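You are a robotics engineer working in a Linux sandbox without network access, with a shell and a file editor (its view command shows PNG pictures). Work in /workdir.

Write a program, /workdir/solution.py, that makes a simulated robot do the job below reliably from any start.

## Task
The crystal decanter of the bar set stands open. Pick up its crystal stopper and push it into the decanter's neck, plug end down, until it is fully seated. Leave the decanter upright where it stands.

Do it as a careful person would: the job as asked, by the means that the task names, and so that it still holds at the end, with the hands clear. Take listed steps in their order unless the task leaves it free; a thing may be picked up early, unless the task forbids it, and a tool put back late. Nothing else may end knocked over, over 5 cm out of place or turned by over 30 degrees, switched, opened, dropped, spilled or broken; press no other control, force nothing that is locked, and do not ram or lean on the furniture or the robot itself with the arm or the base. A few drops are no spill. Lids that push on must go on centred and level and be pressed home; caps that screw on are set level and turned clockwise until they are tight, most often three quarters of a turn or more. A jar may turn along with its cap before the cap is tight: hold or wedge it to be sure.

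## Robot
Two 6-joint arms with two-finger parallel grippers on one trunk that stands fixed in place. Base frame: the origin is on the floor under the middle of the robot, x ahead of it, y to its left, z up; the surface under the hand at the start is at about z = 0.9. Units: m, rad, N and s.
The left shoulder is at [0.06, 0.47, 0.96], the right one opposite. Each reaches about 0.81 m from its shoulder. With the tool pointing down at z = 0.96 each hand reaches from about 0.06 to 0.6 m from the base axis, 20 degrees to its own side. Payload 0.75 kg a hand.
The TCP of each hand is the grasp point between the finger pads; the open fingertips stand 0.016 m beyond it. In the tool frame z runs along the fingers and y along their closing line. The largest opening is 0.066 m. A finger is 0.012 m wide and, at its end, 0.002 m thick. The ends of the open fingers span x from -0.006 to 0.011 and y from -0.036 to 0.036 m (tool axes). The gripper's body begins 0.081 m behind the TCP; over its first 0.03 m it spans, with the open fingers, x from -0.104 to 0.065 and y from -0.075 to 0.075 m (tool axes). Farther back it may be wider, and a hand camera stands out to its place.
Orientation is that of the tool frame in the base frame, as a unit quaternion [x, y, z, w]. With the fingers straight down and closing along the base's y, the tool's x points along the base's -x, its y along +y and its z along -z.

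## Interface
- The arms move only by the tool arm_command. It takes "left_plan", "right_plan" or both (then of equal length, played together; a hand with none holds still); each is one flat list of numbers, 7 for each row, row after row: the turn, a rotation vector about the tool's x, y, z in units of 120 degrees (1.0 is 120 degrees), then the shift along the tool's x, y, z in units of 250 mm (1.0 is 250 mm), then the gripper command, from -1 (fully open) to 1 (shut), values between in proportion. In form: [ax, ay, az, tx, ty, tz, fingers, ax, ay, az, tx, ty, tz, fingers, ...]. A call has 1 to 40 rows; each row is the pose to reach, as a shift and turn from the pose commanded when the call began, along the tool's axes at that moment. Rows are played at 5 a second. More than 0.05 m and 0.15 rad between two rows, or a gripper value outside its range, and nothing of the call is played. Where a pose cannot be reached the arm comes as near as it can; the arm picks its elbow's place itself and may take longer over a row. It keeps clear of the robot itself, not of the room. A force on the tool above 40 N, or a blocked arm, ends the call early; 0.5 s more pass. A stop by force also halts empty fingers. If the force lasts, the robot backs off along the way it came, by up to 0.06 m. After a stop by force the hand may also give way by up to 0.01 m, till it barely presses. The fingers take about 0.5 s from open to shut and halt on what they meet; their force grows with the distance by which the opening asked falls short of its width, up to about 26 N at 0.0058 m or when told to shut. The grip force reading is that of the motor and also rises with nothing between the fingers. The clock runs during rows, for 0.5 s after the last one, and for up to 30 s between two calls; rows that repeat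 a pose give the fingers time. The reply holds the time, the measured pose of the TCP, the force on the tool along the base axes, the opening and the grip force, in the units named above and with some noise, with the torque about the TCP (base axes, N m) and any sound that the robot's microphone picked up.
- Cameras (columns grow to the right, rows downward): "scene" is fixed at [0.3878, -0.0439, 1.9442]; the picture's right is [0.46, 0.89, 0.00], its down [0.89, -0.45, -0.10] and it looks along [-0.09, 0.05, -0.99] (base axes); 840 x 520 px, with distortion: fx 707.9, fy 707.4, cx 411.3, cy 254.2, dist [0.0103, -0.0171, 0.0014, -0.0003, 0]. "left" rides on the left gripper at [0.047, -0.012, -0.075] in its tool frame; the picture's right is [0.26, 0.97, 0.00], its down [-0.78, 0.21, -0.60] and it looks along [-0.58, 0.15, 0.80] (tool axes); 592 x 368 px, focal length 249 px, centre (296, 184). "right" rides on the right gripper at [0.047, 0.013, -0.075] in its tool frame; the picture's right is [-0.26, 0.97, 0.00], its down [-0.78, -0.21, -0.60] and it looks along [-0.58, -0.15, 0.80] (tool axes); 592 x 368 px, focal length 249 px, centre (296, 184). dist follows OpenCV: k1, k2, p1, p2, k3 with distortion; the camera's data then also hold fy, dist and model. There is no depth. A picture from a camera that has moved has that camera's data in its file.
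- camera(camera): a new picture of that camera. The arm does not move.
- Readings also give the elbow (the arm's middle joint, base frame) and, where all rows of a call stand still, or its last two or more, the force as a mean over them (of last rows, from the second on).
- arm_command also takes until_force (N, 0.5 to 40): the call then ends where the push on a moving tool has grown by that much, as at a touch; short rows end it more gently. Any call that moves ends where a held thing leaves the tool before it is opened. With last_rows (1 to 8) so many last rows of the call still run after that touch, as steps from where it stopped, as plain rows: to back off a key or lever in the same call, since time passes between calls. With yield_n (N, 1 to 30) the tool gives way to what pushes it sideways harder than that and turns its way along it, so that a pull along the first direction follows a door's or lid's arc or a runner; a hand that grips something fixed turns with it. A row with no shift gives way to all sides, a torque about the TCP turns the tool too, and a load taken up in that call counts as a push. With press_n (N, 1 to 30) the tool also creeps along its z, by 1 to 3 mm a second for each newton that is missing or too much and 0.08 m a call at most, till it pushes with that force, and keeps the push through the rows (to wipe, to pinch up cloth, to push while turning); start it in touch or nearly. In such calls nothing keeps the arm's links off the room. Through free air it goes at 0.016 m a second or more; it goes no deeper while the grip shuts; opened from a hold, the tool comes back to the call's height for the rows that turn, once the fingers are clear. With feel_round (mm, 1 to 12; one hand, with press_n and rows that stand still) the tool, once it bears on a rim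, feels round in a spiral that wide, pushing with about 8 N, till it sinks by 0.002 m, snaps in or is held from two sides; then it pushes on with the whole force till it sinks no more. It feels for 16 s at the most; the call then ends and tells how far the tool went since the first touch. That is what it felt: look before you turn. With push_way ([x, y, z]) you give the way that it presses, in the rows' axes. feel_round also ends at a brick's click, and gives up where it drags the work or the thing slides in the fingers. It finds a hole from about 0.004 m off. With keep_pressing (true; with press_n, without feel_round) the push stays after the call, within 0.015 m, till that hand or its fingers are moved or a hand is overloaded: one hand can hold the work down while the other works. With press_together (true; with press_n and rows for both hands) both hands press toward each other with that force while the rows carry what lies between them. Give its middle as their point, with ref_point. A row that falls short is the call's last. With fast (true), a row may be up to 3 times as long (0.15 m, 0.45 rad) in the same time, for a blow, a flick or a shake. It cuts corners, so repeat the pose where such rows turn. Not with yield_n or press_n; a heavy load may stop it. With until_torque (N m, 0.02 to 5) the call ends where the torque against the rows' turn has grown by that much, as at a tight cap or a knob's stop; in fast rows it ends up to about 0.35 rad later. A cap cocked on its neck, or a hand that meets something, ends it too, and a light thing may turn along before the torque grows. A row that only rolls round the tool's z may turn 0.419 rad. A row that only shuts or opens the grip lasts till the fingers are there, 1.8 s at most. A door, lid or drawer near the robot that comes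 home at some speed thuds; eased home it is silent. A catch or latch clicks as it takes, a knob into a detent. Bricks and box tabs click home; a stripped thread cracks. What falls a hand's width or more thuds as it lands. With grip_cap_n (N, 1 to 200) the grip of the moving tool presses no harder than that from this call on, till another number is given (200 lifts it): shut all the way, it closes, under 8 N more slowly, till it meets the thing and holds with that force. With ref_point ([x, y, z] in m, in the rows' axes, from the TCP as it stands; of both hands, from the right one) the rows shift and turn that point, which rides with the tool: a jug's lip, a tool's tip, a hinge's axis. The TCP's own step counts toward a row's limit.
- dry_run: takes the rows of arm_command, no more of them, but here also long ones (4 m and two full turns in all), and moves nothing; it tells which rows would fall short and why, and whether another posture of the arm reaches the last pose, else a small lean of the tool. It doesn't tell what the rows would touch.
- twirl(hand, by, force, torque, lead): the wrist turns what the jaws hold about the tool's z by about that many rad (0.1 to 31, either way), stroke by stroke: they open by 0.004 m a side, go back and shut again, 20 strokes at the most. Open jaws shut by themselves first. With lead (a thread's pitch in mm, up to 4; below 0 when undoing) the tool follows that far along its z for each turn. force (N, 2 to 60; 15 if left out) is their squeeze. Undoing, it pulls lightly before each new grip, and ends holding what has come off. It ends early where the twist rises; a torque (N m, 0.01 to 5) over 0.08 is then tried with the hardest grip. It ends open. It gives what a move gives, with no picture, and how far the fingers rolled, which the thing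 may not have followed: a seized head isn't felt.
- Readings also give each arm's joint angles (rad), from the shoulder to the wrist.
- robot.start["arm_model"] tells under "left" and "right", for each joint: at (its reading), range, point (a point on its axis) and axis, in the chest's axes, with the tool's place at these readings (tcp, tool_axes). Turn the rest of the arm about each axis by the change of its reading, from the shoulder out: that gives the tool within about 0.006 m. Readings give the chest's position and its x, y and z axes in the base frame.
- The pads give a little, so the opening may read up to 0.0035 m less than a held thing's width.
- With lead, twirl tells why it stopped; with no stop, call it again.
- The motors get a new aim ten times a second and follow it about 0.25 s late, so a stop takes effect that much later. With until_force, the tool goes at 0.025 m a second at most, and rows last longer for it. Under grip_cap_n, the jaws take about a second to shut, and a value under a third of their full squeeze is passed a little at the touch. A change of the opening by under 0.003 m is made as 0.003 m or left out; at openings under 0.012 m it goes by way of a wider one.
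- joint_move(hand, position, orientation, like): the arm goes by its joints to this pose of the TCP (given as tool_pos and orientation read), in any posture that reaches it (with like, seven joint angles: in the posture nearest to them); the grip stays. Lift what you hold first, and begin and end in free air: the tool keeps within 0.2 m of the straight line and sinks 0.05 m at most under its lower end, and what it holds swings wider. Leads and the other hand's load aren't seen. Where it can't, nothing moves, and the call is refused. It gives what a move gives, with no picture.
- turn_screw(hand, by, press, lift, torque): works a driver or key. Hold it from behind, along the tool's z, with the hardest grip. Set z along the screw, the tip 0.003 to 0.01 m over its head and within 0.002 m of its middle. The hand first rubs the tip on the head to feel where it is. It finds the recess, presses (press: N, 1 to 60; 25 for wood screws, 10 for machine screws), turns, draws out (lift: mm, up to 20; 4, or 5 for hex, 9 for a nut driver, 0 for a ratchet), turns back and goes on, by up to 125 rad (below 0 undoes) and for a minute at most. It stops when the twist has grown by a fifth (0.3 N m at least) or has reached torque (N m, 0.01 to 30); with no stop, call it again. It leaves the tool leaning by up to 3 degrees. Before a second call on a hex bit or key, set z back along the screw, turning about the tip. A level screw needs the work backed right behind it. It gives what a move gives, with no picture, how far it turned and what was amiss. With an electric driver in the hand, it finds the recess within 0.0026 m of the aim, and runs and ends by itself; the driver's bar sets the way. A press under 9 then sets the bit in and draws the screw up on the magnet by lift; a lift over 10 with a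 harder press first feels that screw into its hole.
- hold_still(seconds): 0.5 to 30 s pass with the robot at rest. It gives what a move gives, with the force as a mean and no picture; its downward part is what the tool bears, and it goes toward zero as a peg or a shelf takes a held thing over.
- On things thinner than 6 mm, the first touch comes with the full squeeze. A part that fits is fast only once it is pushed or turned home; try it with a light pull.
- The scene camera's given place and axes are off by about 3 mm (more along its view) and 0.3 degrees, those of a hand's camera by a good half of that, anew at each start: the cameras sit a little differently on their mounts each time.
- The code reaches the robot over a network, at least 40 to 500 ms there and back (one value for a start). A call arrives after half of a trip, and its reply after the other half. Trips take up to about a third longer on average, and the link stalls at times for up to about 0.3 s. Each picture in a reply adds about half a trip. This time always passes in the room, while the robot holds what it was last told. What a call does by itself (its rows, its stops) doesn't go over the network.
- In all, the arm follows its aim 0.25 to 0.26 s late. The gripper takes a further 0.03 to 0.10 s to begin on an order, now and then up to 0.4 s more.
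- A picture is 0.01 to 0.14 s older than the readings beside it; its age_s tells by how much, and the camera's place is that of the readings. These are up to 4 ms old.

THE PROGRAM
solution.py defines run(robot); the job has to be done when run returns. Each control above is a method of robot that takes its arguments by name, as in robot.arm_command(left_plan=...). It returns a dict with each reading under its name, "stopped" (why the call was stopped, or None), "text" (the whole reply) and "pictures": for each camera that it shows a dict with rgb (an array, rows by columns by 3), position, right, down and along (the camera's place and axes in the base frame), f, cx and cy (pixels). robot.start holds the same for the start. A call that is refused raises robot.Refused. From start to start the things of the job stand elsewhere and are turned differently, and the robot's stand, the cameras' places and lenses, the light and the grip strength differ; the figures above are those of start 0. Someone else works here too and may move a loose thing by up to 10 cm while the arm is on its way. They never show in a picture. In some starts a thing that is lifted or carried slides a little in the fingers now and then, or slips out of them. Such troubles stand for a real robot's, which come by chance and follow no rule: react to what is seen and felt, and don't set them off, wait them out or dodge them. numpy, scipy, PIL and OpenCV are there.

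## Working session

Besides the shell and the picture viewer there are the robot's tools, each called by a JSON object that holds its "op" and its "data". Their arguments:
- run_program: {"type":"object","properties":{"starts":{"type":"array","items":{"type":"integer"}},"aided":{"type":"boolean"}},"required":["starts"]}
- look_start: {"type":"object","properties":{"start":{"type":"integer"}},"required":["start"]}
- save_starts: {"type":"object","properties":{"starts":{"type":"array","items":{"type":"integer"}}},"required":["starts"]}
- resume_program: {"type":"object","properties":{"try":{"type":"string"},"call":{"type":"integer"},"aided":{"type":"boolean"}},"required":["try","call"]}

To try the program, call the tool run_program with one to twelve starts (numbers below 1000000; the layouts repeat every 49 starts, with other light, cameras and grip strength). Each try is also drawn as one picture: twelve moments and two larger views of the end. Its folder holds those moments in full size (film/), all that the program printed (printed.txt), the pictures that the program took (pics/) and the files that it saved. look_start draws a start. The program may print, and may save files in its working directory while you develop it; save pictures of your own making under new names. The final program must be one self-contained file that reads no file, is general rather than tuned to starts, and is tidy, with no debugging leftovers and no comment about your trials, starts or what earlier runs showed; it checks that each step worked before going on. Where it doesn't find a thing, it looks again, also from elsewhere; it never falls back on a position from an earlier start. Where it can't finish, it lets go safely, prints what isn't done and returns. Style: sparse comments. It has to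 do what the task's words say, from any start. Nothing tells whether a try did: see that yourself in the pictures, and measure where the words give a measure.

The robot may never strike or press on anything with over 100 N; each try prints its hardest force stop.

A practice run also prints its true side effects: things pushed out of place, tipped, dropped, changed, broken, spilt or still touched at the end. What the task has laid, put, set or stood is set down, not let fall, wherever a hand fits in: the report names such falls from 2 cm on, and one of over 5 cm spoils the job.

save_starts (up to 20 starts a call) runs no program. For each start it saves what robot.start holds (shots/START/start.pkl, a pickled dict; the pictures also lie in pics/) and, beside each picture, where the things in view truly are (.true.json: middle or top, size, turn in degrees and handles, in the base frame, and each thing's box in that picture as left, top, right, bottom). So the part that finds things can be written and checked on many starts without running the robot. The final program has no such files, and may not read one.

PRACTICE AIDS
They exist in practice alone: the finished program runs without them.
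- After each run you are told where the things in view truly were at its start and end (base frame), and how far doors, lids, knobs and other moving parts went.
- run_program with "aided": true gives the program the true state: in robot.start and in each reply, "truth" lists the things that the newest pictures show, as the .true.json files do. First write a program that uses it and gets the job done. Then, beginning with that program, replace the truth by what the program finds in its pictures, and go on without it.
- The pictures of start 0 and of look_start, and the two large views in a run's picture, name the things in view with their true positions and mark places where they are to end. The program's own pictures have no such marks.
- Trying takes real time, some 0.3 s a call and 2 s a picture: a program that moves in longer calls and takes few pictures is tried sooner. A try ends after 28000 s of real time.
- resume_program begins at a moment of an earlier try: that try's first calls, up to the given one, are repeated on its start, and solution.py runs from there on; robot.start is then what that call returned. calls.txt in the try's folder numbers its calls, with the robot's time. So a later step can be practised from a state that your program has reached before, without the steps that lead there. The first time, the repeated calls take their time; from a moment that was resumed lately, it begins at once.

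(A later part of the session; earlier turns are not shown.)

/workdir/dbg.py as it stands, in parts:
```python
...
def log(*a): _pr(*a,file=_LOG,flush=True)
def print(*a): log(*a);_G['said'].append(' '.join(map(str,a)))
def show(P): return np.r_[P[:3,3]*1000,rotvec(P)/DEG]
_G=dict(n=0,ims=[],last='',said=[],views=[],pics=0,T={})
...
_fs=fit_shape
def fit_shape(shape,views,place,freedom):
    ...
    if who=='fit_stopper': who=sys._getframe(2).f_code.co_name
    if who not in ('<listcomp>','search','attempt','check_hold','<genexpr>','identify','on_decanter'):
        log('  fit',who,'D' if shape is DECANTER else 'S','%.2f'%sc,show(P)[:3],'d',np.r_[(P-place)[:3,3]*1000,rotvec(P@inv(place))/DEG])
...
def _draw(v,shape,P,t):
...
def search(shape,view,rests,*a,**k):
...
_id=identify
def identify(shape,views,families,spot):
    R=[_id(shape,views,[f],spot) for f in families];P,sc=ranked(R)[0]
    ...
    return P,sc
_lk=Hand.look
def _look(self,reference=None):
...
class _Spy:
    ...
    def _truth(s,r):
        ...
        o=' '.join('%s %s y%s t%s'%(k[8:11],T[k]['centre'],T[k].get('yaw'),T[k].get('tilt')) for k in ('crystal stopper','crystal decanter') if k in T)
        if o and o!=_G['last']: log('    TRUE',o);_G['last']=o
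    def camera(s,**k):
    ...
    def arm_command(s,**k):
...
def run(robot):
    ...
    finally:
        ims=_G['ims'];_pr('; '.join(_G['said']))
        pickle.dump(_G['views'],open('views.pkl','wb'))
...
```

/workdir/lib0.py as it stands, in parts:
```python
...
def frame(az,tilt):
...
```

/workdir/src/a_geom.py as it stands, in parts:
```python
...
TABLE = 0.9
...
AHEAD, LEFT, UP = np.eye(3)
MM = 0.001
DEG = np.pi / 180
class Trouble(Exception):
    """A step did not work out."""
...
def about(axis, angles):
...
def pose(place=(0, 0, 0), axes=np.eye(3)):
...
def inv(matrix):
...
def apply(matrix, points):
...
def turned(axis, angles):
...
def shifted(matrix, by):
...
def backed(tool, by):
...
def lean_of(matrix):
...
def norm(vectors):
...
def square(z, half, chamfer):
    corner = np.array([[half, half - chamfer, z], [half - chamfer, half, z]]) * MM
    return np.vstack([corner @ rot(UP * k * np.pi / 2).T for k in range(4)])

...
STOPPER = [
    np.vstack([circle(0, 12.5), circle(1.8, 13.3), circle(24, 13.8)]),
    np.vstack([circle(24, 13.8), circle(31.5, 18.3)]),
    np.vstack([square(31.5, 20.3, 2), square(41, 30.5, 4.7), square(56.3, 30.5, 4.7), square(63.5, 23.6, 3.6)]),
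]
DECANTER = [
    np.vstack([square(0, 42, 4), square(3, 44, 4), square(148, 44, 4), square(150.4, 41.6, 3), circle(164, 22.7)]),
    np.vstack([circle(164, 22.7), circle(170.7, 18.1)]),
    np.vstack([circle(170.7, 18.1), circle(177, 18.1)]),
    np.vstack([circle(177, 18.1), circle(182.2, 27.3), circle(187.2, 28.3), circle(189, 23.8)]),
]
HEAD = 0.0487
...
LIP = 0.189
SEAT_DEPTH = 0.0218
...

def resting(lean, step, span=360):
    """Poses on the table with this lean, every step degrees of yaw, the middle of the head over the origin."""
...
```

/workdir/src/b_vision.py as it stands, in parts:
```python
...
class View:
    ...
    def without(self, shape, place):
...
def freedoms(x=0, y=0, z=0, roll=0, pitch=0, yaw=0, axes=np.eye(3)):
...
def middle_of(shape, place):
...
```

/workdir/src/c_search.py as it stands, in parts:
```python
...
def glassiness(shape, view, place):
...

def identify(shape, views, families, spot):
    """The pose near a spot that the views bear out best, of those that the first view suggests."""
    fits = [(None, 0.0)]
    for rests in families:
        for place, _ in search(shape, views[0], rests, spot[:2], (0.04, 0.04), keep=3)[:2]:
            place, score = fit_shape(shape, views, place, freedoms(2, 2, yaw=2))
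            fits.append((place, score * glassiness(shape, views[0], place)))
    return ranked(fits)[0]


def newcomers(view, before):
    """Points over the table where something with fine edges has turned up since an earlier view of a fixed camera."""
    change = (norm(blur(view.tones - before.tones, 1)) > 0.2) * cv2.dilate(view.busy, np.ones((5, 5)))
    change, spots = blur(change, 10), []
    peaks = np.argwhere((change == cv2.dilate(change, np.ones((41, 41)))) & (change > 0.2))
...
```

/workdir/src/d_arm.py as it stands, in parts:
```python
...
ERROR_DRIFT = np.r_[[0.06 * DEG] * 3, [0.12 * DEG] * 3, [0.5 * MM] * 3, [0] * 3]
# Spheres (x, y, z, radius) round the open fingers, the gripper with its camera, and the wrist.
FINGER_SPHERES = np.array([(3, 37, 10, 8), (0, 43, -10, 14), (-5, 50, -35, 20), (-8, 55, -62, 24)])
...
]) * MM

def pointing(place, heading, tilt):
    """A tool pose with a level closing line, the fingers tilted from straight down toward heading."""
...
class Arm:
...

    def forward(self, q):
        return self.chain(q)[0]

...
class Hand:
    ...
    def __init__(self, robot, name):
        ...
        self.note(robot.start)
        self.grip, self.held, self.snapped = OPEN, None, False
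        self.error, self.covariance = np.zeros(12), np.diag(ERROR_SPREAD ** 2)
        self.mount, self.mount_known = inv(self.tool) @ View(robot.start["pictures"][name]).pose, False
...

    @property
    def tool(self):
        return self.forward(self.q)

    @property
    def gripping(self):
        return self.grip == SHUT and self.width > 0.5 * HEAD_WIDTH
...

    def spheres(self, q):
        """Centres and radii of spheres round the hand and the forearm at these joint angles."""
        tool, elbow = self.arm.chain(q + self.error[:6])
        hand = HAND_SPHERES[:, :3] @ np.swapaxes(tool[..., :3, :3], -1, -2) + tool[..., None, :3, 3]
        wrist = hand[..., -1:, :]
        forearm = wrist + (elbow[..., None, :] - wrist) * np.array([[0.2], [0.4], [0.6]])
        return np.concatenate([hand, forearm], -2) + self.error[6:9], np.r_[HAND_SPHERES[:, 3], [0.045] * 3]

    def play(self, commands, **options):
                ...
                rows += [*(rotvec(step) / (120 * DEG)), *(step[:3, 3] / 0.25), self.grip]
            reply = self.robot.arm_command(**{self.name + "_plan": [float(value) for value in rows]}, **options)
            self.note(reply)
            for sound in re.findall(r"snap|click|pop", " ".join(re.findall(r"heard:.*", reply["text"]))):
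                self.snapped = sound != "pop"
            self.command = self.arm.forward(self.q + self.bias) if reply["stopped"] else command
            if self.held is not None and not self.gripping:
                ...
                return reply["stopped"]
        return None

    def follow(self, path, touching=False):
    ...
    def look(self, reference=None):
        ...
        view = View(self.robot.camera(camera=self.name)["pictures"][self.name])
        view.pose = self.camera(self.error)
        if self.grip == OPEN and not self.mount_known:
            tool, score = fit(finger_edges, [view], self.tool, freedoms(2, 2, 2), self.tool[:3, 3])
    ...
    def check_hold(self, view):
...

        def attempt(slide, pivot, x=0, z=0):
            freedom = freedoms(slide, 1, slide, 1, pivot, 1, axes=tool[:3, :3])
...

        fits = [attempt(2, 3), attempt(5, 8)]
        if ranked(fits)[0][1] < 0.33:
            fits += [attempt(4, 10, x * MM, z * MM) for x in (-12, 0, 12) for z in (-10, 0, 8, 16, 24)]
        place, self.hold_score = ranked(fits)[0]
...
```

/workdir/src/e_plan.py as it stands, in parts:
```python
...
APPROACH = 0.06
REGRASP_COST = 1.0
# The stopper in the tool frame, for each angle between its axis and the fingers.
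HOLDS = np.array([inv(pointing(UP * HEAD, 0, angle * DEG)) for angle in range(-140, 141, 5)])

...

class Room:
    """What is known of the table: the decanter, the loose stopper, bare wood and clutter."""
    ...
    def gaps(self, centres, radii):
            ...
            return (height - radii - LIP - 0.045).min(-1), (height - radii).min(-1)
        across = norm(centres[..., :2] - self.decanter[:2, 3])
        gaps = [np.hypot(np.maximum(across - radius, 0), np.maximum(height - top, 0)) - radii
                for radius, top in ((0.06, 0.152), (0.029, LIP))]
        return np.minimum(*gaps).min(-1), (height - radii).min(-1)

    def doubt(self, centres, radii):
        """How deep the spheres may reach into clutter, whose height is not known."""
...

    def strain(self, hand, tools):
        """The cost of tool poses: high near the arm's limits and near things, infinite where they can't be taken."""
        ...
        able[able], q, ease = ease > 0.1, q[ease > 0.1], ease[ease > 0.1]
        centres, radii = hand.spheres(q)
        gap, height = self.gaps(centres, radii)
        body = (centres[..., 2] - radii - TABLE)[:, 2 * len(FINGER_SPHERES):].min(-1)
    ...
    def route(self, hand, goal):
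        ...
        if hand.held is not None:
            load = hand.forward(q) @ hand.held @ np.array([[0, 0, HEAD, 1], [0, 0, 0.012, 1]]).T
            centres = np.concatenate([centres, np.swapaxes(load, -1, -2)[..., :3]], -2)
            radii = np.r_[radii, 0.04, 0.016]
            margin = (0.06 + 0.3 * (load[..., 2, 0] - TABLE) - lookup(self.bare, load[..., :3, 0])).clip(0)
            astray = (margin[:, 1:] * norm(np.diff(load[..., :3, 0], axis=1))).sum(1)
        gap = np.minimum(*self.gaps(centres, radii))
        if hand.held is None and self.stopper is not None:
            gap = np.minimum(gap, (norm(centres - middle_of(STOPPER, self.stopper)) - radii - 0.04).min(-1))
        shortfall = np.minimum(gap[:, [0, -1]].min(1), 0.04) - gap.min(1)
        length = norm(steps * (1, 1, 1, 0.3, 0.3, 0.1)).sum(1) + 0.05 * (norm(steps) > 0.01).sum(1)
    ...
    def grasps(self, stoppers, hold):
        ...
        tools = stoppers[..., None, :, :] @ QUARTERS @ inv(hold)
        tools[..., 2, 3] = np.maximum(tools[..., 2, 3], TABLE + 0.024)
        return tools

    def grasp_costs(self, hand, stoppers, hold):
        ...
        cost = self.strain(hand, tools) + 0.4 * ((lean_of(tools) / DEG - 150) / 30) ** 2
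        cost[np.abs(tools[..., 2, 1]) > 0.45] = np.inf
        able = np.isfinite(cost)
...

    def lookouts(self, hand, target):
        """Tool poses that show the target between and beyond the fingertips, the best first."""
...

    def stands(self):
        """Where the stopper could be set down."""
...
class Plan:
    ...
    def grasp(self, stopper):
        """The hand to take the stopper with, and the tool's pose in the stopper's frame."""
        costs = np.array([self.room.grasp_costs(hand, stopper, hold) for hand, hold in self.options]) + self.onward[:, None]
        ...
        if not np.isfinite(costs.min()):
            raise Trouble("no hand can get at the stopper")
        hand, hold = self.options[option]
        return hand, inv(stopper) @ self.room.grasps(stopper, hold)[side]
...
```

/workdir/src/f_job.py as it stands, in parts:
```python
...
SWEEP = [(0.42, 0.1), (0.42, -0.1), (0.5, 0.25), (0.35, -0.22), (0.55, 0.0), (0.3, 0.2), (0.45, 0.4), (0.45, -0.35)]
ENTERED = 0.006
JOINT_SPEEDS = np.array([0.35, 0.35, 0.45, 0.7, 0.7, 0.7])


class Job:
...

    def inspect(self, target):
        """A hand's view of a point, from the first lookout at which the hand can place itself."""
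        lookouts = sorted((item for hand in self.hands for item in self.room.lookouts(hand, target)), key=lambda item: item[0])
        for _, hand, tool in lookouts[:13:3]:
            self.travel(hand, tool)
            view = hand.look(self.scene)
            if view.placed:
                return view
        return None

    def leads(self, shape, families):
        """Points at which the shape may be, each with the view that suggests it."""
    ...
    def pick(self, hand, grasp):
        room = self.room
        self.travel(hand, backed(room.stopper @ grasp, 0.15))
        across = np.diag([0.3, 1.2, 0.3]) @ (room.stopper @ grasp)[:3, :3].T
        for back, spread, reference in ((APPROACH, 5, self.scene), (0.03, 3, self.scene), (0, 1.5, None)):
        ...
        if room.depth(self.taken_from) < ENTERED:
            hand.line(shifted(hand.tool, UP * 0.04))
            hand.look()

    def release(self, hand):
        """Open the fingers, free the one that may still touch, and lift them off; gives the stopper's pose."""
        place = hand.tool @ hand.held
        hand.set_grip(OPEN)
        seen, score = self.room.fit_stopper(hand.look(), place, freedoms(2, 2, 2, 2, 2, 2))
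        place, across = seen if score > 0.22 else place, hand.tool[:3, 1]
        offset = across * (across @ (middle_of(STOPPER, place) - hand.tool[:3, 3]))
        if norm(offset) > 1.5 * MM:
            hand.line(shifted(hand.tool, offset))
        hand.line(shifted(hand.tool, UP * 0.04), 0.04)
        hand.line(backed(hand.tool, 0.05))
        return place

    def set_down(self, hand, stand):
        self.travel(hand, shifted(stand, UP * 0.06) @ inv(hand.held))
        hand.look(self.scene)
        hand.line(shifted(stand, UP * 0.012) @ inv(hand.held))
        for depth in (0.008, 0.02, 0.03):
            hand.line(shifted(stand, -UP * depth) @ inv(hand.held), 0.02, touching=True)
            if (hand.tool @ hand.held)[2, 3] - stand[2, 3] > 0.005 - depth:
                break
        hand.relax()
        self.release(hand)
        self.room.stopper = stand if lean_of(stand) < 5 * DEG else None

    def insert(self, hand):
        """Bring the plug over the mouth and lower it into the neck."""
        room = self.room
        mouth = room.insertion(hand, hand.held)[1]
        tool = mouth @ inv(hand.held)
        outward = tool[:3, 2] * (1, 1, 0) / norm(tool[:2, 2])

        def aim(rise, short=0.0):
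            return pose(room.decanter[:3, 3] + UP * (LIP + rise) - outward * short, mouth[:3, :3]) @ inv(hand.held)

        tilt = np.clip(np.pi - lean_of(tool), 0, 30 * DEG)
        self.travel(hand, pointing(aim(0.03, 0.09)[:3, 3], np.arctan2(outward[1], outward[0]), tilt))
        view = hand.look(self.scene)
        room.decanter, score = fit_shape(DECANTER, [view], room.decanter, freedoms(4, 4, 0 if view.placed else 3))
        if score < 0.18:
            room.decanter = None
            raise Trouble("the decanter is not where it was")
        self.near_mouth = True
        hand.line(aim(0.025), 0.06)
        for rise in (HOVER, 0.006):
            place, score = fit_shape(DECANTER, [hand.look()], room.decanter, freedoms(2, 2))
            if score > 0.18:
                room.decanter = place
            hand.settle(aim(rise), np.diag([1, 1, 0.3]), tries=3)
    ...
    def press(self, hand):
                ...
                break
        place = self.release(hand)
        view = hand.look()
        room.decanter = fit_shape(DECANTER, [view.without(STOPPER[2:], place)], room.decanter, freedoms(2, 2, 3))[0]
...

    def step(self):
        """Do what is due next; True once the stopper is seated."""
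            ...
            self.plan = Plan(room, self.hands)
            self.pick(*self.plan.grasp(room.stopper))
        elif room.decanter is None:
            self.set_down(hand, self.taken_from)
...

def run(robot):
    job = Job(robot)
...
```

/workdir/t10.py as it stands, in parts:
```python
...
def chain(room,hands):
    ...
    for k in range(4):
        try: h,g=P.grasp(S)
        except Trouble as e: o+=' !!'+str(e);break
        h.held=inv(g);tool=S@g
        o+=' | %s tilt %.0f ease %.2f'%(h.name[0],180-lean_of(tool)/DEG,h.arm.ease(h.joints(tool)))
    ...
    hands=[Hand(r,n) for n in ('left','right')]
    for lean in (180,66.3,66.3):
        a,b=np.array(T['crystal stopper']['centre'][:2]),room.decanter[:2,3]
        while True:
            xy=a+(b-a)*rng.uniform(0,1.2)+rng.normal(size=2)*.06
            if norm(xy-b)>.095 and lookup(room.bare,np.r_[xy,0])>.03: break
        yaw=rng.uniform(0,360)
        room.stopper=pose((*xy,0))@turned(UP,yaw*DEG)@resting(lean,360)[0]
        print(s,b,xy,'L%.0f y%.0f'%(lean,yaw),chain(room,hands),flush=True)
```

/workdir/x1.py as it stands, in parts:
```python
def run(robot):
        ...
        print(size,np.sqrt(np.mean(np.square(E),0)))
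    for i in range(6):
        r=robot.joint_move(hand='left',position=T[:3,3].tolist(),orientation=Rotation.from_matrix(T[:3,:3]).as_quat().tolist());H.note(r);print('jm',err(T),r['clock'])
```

View /workdir/pics/a.jpg

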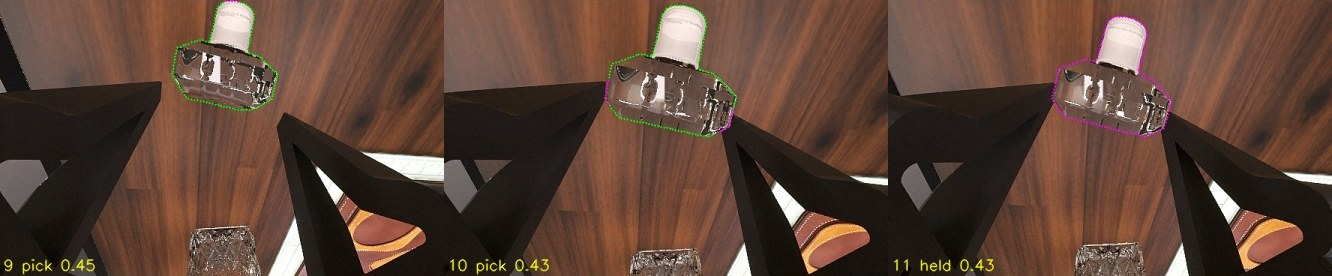

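```bash
cd /workdir && python - <<'EOF'
from dev import *
# lean of the corner rest
V=np.vstack(STOPPER)
for lean in np.arange(54,62,.5):
    P=turned(LEFT,lean*DEG)@turned(UP,45*DEG);z=apply(P,V)[:,2];lo=z.min()
    print(lean,np.round((z[V[:,2]<.003].min()-lo)*1000,2),np.round((z[V[:,2]>.03].min()-lo)*1000,2),end=' | ')
EOF
python - <<'EOF'
p='/workdir/src/a_geom.py';s=open(p).read()
a=s.index('def resting(')
s=s[:a]+'''def resting(lean, step, span=360, roll=0):
    """Poses on the table with this lean, every step degrees of yaw, the middle of the head over the origin."""
    place = turned(LEFT, lean * DEG) @ turned(UP, roll * DEG) @ pose(-UP * HEAD)
    place = shifted(place, UP * (TABLE - apply(place, np.vstack(STOPPER))[:, 2].min()))
    return turned(UP, np.arange(0, span, step) * DEG) @ place


UPRIGHT = resting(0, 7.5, 90)
# Upright; on its top; on the plug and an edge of the head; on a side of the head; on the plug and a corner.
RESTS = [UPRIGHT, resting(180, 7.5, 90), resting(66.3, 7.5), resting(90, 7.5), resting(56, 7.5, roll=45)]
'''
open(p,'w').write(s)

p='/workdir/src/c_search.py';s=open(p).read()
a=s.index('def identify(');b=s.index('def newcomers(')
s=s[:a]+'''def identify(shape, views, families, spot):
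    """The pose near a spot that the views bear out best, of those that the first view suggests."""
    def judged(place, freedom, weight=1.0):
        place, score = fit_shape(shape, views, place, freedom)
        return place, weight * score * glassiness(shape, views[0], place)

    fits = ranked(judged(place, freedoms(2, 2, yaw=2)) for rests in families
                  for place, _ in search(shape, views[0], rests, spot[:2], (0.04, 0.04), keep=3)[:2])
    if fits and fits[0][1] < 0.33 and shape is STOPPER:
        fits += [judged(place, freedoms(5, 5, 5, 8, 8, 8), 0.85) for place, _ in fits[:6]]
    return ranked(fits + [(None, 0.0)])[0]


'''+s[b:]
open(p,'w').write(s)

p='/workdir/src/d_arm.py';s=open(p).read()
s=s.replace('''    def spheres(self, q):
        """Centres and radii of spheres round the hand and the forearm at these joint angles."""
        tool, elbow = self.arm.chain(q + self.error[:6])
        hand = HAND_SPHERES[:, :3] @ np.swapaxes(tool[..., :3, :3], -1, -2) + tool[..., None, :3, 3]
''','''    def spheres(self, q, shape=OPEN_HAND):
        """Centres and radii of spheres round the hand and the forearm at these joint angles."""
        tool, elbow = self.arm.chain(q + self.error[:6])
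        hand = shape[:, :3] @ np.swapaxes(tool[..., :3, :3], -1, -2) + tool[..., None, :3, 3]
''').replace("np.r_[HAND_SPHERES[:, 3], [0.045] * 3]","np.r_[shape[:, 3], [0.045] * 3]")
a=s.index('# Spheres (x, y');b=s.index('def pointing(')
s=s[:a]+'''# Spheres (x, y, z, radius) round an open finger, and round the gripper with its camera and the wrist.
FINGER_SPHERES = np.array([(3, 37, 10, 8), (0, 43, -10, 14), (-5, 50, -35, 20), (-8, 55, -62, 24)]) * MM
BODY_SPHERES = np.array([(x, y, -100, 30) for x in (-78, -20, 38) for y in (-50, 0, 50)]
                        + [(47, 0, -80, 30), (-115, 0, -105, 38), (0, 0, -150, 50), (0, 0, -200, 50)]) * MM
OPEN_HAND, SHUT_HAND = (np.vstack([finger, finger * (1, -1, 1, 1), BODY_SPHERES])
                        for finger in (FINGER_SPHERES, FINGER_SPHERES - (0, 0.033, 0, 0)))


'''+s[b:]
s=s.replace('''        self.grip, self.held, self.snapped = OPEN, None, False
''','''        self.grip, self.held, self.snapped, self.calibrated = OPEN, None, False, False
''')
s=s.replace('''            view.pose = self.camera(self.error)
        return bool(match)''','''            view.pose, self.calibrated = self.camera(self.error), True
        return bool(match)''')
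s=s.replace('''            reply = self.robot.arm_command(**{self.name + "_plan": [float(value) for value in rows]}, **options)
''','''            try:
                reply = self.robot.arm_command(**{self.name + "_plan": [float(value) for value in rows]}, **options)
            except self.robot.Refused as refusal:
                raise Trouble(f"a move was refused ({refusal})") from refusal
''')
s=s.replace('''    def forward(self, q):
        return shifted(''','''    @property
    def load(self):
        return self.tool @ self.held

    def forward(self, q):
        return shifted(''')
open(p,'w').write(s)

p='/workdir/src/e_plan.py';s=open(p).read()
s=s.replace('''        across = norm(centres[..., :2] - self.decanter[:2, 3])
        gaps = [np.hypot(np.maximum(across - radius, 0), np.maximum(height - top, 0)) - radii
                for radius, top in ((0.06, 0.152), (0.029, LIP))]
        return np.minimum(*gaps).min(-1), (height - radii).min(-1)
''','''        local = apply(inv(self.decanter), centres)
        body = norm((np.abs(local) - (0.045, 0.045, 0.155)).clip(0))
        neck = np.hypot((norm(local[..., :2]) - 0.029).clip(0), (local[..., 2] - LIP).clip(0))
        return (np.minimum(body, neck) - radii).min(-1), (height - radii).min(-1)
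''')
s=s.replace('def strain(self, hand, tools):','def strain(self, hand, tools, shape=OPEN_HAND):').replace('''        centres, radii = hand.spheres(q)
        gap, height''','''        centres, radii = hand.spheres(q, shape)
        gap, height''')
s=s.replace('''            load = hand.forward(q) @ hand.held @ np.array([[0, 0, HEAD, 1], [0, 0, 0.012, 1]]).T
            centres = np.concatenate([centres, np.swapaxes(load, -1, -2)[..., :3]], -2)
            radii = np.r_[radii, 0.04, 0.016]
            margin = (0.06 + 0.3 * (load[..., 2, 0] - TABLE) - lookup(self.bare, load[..., :3, 0])).clip(0)
            astray = (margin[:, 1:] * norm(np.diff(load[..., :3, 0], axis=1))).sum(1)
''','''            load = stopper_centres(hand.forward(q) @ hand.held)
            centres, radii = np.concatenate([centres, load], -2), np.r_[radii, STOPPER_RADII]
            astray = (self.hazard(load[:, 1:, 0]) * norm(np.diff(load[:, :, 0], axis=1))).sum(1)
''')
s=s.replace('''            gap = np.minimum(gap, (norm(centres - middle_of(STOPPER, self.stopper)) - radii - 0.04).min(-1))
''','''            gap = np.minimum(gap, self.stopper_gap(centres, radii))
''')
s=s.replace('''    def doubt(self,''','''    def stopper_gap(self, centres, radii):
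        return ((norm(centres[..., None, :] - stopper_centres(self.stopper)) - STOPPER_RADII).min(-1) - radii).min(-1)

    def hazard(self, points):
        """How much bare wood is missing round the spot that the stopper would hit, falling from these points."""
        return (0.06 + 0.3 * (points[..., 2] - TABLE) - lookup(self.bare, points)).clip(0)

    def doubt(self,''')
s=s.replace('''class Room:''','''def stopper_centres(places):
    return places[..., None, :3, 3] + places[..., None, :3, 2] * np.array([[HEAD], [0.012]])


class Room:''')
s=s.replace("REGRASP_COST = 1.0\n","REGRASP_COST = 1.0\nSTOPPER_RADII = np.array([0.04, 0.017])\n")
s=s.replace('''        tools[..., 2, 3] = np.maximum(tools[..., 2, 3], TABLE + 0.024)
        return tools
''','''        short = (TABLE + 0.024 + 0.03 * np.abs(tools[..., 2, 1]) - tools[..., 2, 3]).clip(0)
        return tools @ pose(-UP * (short / np.maximum(-tools[..., 2, 2], 0.5))[..., None])
''')
s=s.replace("cost[np.abs(tools[..., 2, 1]) > 0.45] = np.inf","cost[np.abs(tools[..., 2, 1]) > 0.65] = np.inf")
a=s.index('    def lookouts(');b=s.index('    def stands(')
s=s[:a]+'''    def sighting(self, hand, over_mouth):
        """A pose short of the mouth and beside it, from which the held stopper doesn't hide the decanter."""
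        heading, tilt = np.arctan2(over_mouth[1, 2], over_mouth[0, 2]), min(np.pi - lean_of(over_mouth), 30 * DEG)
        tool = pointing(over_mouth[:3, 3] - about(UP, heading) @ AHEAD * 0.075, heading, tilt)
        swing = 0.08 / norm((tool[:3, 3] - hand.arm.shoulder)[:2])
        tools = pose(hand.arm.shoulder) @ turned(UP, (swing, -swing)) @ pose(-hand.arm.shoulder) @ tool
        places = tools[:, :3, 3]
        return tools[np.argmin(self.strain(hand, tools).clip(0, 99) + 20 * self.hazard(places) + 3 * norm(places - hand.tool[:3, 3]))]

    def lookouts(self, hand, target):
        """Tool poses that show the target between and beyond the fingertips, with their costs."""
        way = target - hand.arm.shoulder
        swing, tilt, distance = np.array(list(itertools.product((0, -25, 25), (15, 30, 45), (0.18, 0.24, 0.3)))).T
        tools = pointing(target, np.arctan2(way[1], way[0]) + swing * DEG, tilt * DEG)
        tools = tools @ pose(AHEAD * 0.035 - UP * distance[:, None])
        cost = self.strain(hand, tools) + distance + 0.005 * np.abs(tilt - 30) + 0.5 * norm(tools[:, :3, 3] - hand.tool[:3, 3])
        if self.decanter is not None and norm((target - self.decanter[:3, 3])[:2]) > 0.06:
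            sight = ((tools @ hand.mount)[:, None, :3, 3] - target) * np.linspace(0.1, 1, 10)[:, None] + target
            cost += 30 * -self.gaps(sight, 0.035)[0].clip(None, 0)
        return [(value, hand, tool) for value, tool in zip(cost, tools) if np.isfinite(value)]

    def shove(self, hand):
        """The cost of the best push that brings the stopper into the open, and its first and last tool poses."""
        head = middle_of(STOPPER, self.stopper) * (1, 1, 0) + UP * (TABLE + 0.03)
        way, heading, tilt, back = np.array(list(itertools.product(
            range(0, 360, 15), range(0, 360, 20), (0, 20, 40), (0.055, 0.07, 0.085)))).T
        ways = about(UP, way * DEG) @ AHEAD
        first, last = (pointing(head + ways * reach, heading * DEG, tilt * DEG) for reach in (-back[:, None], 0.03))
        path = np.array([shifted(first, UP * 0.09), shifted(first, UP * 0.04), first, (first + last) / 2, last])
        cost = self.strain(hand, path, SHUT_HAND).max(0).clip(0, 1e3)
        cost[(self.stopper_gap(*hand.spheres(hand.joints(path[:3]), SHUT_HAND)) < 0.003).any(0)] = np.inf
        outward = (head - self.decanter[:3, 3]) * (1, 1, 0)
        cost[ways @ outward < -0.1 * norm(outward)] = np.inf
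        goal = head + ways * 0.065
        cost += 100 * (0.16 - norm(outward + ways * 0.065)).clip(0) + 200 * self.hazard(goal) + 10 * back
        best = cost.argmin()
        return cost[best], hand, first[best], last[best]

'''+s[b:]
s=s.replace('''        """The hand to take the stopper with, and the tool's pose in the stopper's frame."""''','''        """The hand to take the stopper with and the tool's pose in the stopper's frame, or None."""''')
s=s.replace('''            raise Trouble("no hand can get at the stopper")
''','''            return None
''')
open(p,'w').write(s)

p='/workdir/src/f_job.py';s=open(p).read()
a=s.index('    def inspect(');b=s.index('    def leads(')
s=s[:a]+'''    def inspect(self, target):
        """A hand's view of a point, from a lookout at which the hand can place itself if there is one."""
        lookouts = sorted((item for hand in self.hands for item in self.room.lookouts(hand, target)), key=lambda item: item[0])
        for count, (_, hand, tool) in enumerate(lookouts[:16:3]):
            self.travel(hand, tool)
            view = hand.look(self.scene)
            if view.placed or hand.calibrated and count:
                return view
        return None

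'''+s[b:]
s=s.replace('''        self.travel(hand, backed(room.stopper @ grasp, 0.15))
''','''        firsts = np.array([backed(room.stopper @ grasp, back) for back in (0.15, 0.12, 0.09, APPROACH)])
        self.travel(hand, firsts[np.isfinite(room.strain(hand, firsts)).argmax()])
''')
s=s.replace('''            hand.line(shifted(hand.tool, UP * 0.04))
            hand.look()

''','''            hand.line(shifted(hand.tool, UP * 0.04))
            before = middle_of(STOPPER, hand.held)
            hand.look()
            if norm(middle_of(STOPPER, hand.held) - before) > 0.012 and not self.near_mouth:
                self.set_down(hand, self.taken_from)
                raise Trouble("the stopper slid in the fingers")

    def nudge(self):
        """Push a stopper that no hand can grasp to a better place."""
        cost, hand, first, last = min((self.room.shove(hand) for hand in self.hands), key=lambda item: item[0])
        if cost >= 1e3:
            raise Trouble("no hand can get at the stopper")
        self.travel(hand, shifted(first, UP * 0.2))
        hand.look(self.scene)
        hand.set_grip(SHUT)
        hand.line(shifted(first, UP * 0.04))
        hand.line(first, 0.03)
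        self.room.stopper = None
        hand.line(last, 0.025, touching=True)
        hand.line(shifted(between(hand.tool, first, 0.1), UP * 0.2))
        hand.set_grip(OPEN)

''')
a=s.index('        tool = mouth @ inv(hand.held)\n');b=s.index('        view = hand.look(self.scene)\n        room.decanter, score')
s=s[:a]+'''
        def aim(rise):
            return pose(room.decanter[:3, 3] + UP * (LIP + rise), mouth[:3, :3]) @ inv(hand.held)

        self.travel(hand, room.sighting(hand, aim(0.03)))
'''+s[b:]
s=s.replace('''            if score > 0.18:
                room.decanter = place''','''            if score > 0.16:
                room.decanter = place''')
a=s.index('        place = self.release(hand)\n        view');b=s.index('    def step(')
s=s[:a]+'''        self.release(hand)
        room.stopper = self.on_decanter()
        if room.stopper is None or room.depth(room.stopper) < SEAT_DEPTH - 0.006:
            raise Trouble("the stopper is not seated")

    def withdraw(self):
        """After a failed step, lift the hands off whatever they are near."""
        self.room.stopper = None
        for hand in self.hands:
            if hand.held is not None:
                hand.relax()
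            elif hand.grip == SHUT and hand.width > 0.01:
                hand.set_grip(OPEN)
            if hand.tool[2, 3] < TABLE + LIP + 0.07:
                hand.line(shifted(hand.tool, UP * 0.04), 0.04)
            if hand.held is None and hand.grip == SHUT:
                hand.set_grip(OPEN)

    def finish(self):
        if self.holder:
            self.set_down(self.holder, self.taken_from)
        for hand in self.hands:
            self.park(hand)

'''+s[b:]
s=s.replace('''            self.pick(*self.plan.grasp(room.stopper))
''','''            grasp = self.plan.grasp(room.stopper)
            self.pick(*grasp) if grasp else self.nudge()
''')
s=s.replace("hand.tool @ hand.held","hand.load").replace("(hand.load)[2, 3]","hand.load[2, 3]")
s=s.replace('''        """Open the fingers, free the one that may still touch, and lift them off; gives the stopper's pose."""''','''        """Open the fingers, free the one that may still touch, and lift them off."""''').replace('''        hand.line(backed(hand.tool, 0.05))
        return place
''','''        hand.line(backed(hand.tool, 0.03))
''')
a=s.index('def run(')
s=s[:a]+'''def attempt(action):
    """The action's result, or None if it ran into trouble."""
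    try:
        return action()
    except Trouble as trouble:
        print(f"Trouble: {trouble}.")
        return None


def run(robot):
    job = Job(robot)
    seated, troubles = False, 0
    for _ in range(MOST_STEPS):
        seated = attempt(job.step)
        if seated is None:
            troubles += 1
            attempt(job.withdraw)
        if seated or troubles == MOST_TROUBLES:
            break
    attempt(job.finish)
    print("The stopper is seated." if seated else "Not done: the stopper is not seated in the decanter.")
'''
s=s.replace("ENTERED = 0.006\n","ENTERED = 0.006\nMOST_STEPS, MOST_TROUBLES = 50, 7\n")
open(p,'w').write(s)
p='/workdir/src/d_arm.py';s=open(p).read()
s=s.replace("def attempt(slide","def refit(slide").replace("[attempt(2, 3), attempt(5, 8)]","[refit(2, 3), refit(5, 8)]").replace("[attempt(4, 10","[refit(4, 10").replace("for z in (-10, 0, 8, 16, 24)","for z in (-10, 0, 10, 20, 30)")
open(p,'w').write(s)
p='/workdir/dbg.py';s=open(p).read()
s=s.replace("'attempt','check_hold'","'refit','judged','check_hold'")
s=s.replace("_pr('; '.join(_G['said']))","_pr('; '.join(_G['said']),'|',_G.get('sto'))")
s=s.replace("        if o and o!=_G['last']","        if 'crystal stopper' in T: _G['sto']=T['crystal stopper']['centre'],T['crystal stopper']['tilt']\n        if o and o!=_G['last']")
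s=s.replace("_lk=Hand.look",'''_od=Job.on_decanter
def _on(self):
    ins=self.inspect;V=[]
    self.inspect=lambda t:(V.append(ins(t)),V[-1])[1]
    P=_od(self);del self.inspect
    if P is None: log('  on_decanter: none')
    else:
        v=V[-1].without(DECANTER,self.room.decanter);log('  on_decanter %.2f gl %.2f depth %.1f lean %.1f'%(_fs(STOPPER,[v],P,freedoms(.1,.1))[1],glassiness(STOPPER,V[-1],P),self.room.depth(P)*1000,lean_of(P)/DEG),show(P));_draw(v,STOPPER,P,'on')
    return P
Job.on_decanter=_on
_lk=Hand.look''')
open(p,'w').write(s)
p='/workdir/t10.py';s=open(p).read()
s=s.replace("""        try: h,g=P.grasp(S)
        except Trouble as e: o+=' !!'+str(e);break
""","""        G=P.grasp(S)
        if G is None:
            t0=time.time();c,h,a,b=min((room.shove(h) for h in hands),key=lambda i:i[0]);w=(b-a)[:3,3];w/=norm(w)
            o+=' NUDGE %s c%.1f tilt %.0f %.1fs'%(h.name[0],c,180-lean_of(a)/DEG,time.time()-t0)
            if c>=1e3: o+=' !!';break
            S=room.stopper=shifted(S,w*.065);o+=' d%.0f'%(1000*norm((middle_of(STOPPER,S)-room.decanter[:3,3])[:2]));continue
        h,g=G
""").replace("for lean in (180,66.3,66.3):","for lean in (180,66.3,56):").replace("resting(lean,360)[0]\n        print","resting(lean,360,roll=45*(lean==56))[0]\n        print")
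s=s.replace("xy=a+(b-a)*rng.uniform(0,1.2)+rng.normal(size=2)*.06","xy=b+rng.normal(size=2)*.06").replace(">.095",">.088").replace("range(4)","range(6)").replace("print(s,b,xy,","print(s,'%.0f'%(1000*norm(b-xy)),")
open(p,'w').write(s)
EOF
cd /workdir; python t10.py 0
```

```text
54.0 0.0 2.0 | 54.5 0.0 1.58 | 55.0 0.0 1.15 | 55.5 0.0 0.72 | 56.0 0.0 0.29 | 56.5 0.14 0.0 | 57.0 0.57 0.0 | 57.5 1.0 0.0 | 58.0 1.43 0.0 | 58.5 1.86 0.0 | 59.0 2.29 0.0 | 59.5 2.72 0.0 | 60.0 3.15 0.0 | 60.5 3.58 0.0 | 61.0 4.01 0.0 | 61.5 4.44 0.0 | 0 125 L180 y330  | l tilt 45 ease 0.36 -> (0.33 0.34 L102) tilt 33L90 | l tilt 30 ease 0.92 -> (0.34 0.09 L0) tilt 60 | r tilt 35 ease 0.46 => tilt 35 cost 0.2
0 89 L66 y101  NUDGE l c1011.7 tilt 0 0.3s !!
0 89 L56 y238  NUDGE l c1002.5 tilt 40 0.2s !!
6 149 L180 y228  | r tilt 45 ease 0.57 -> (0.32 -0.23 L102) tilt 33L90 | r tilt 35 ease 0.97 => tilt 55 cost 1.5
6 100 L66 y262  NUDGE l c1002.6 tilt 20 0.2s !!
6 109 L56 y48  | l tilt 37 ease 0.40 => tilt 35 cost 0.5
12 129 L180 y225  | r tilt 45 ease 0.51 -> (0.38 -0.23 L102) tilt 33L66 | r tilt 26 ease 0.90 => tilt 40 cost 0.3
12 125 L66 y273  NUDGE l c9.9 tilt 40 0.2s d158 NUDGE l c15.2 tilt 40 0.1s d196 NUDGE l c20.1 tilt 40 0.1s d245 NUDGE l c1014.4 tilt 0 0.1s !!
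12 112 L56 y103  | r tilt 36 ease 0.43 => tilt 45 cost 0.3
18 93 L180 y274  | r tilt 50 ease 0.69 -> (0.38 -0.23 L102) tilt 28L66 | r tilt 26 ease 0.90 => tilt 40 cost 0.3
18 173 L66 y46  | r tilt 11 ease 0.42 => tilt 55 cost 1.5
18 127 L56 y264  | l tilt 40 ease 0.70 -> (0.43 0.15 L0) tilt 65 | l tilt 45 ease 0.59 => tilt 45 cost 0.4
24 135 L180 y194  | l tilt 45 ease 0.53 -> (0.45 0.37 L102) tilt 33L66 | l tilt 26 ease 0.83 -> (0.40 0.12 L0) tilt 40 | r tilt 45 ease 0.33 => tilt 45 cost 0.3
24 124 L66 y338  NUDGE r c1.9 tilt 40 0.2s d157 | r tilt 21 ease 0.38 => tilt 45 cost 0.3
24 145 L56 y234  | l tilt 36 ease 0.57 -> (0.40 0.12 L0) tilt 40 | r tilt 45 ease 0.33 => tilt 45 cost 0.3
30 109 L180 y207  NUDGE l c1005.2 tilt 0 0.2s !!
30 88 L66 y90  | l tilt 56 ease 0.54 -> (0.40 0.12 L0) tilt 10 | r tilt 45 ease 0.33 => tilt 45 cost 0.3
30 88 L56 y24  NUDGE r c1001.3 tilt 20 0.2s !!
36 100 L180 y21  | r tilt 45 ease 0.94 -> (0.33 -0.30 L102) tilt 33L66 | r tilt 21 ease 0.65 => tilt 45 cost 0.2
36 100 L66 y178  NUDGE r c1000.5 tilt 20 0.2s !!
36 135 L56 y348  | l tilt 37 ease 0.48 => tilt 55 cost 1.8
42 109 L180 y292  | r tilt 45 ease 0.23 -> (0.30 0.07 L102) tilt 33L90 | l tilt 30 ease 0.54 -> (0.34 0.09 L0) tilt 60 | r tilt 35 ease 0.46 => tilt 35 cost 0.2
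42 91 L66 y90  | l tilt 51 ease 0.51 -> (0.34 0.12 L0) tilt 15 | r tilt 40 ease 0.41 => tilt 40 cost 0.2
42 102 L56 y100  NUDGE l c1003.4 tilt 40 0.2s !!
48 89 L180 y144  NUDGE l c1002.8 tilt 0 0.2s !!
48 149 L66 y262  | r tilt 16 ease 0.67 => tilt 50 cost 0.7
48 95 L56 y150  | l tilt 46 ease 0.49 -> (0.37 0.48 L0) tilt 15 | l tilt 45 ease 0.52 => tilt 45 cost 0.4
```

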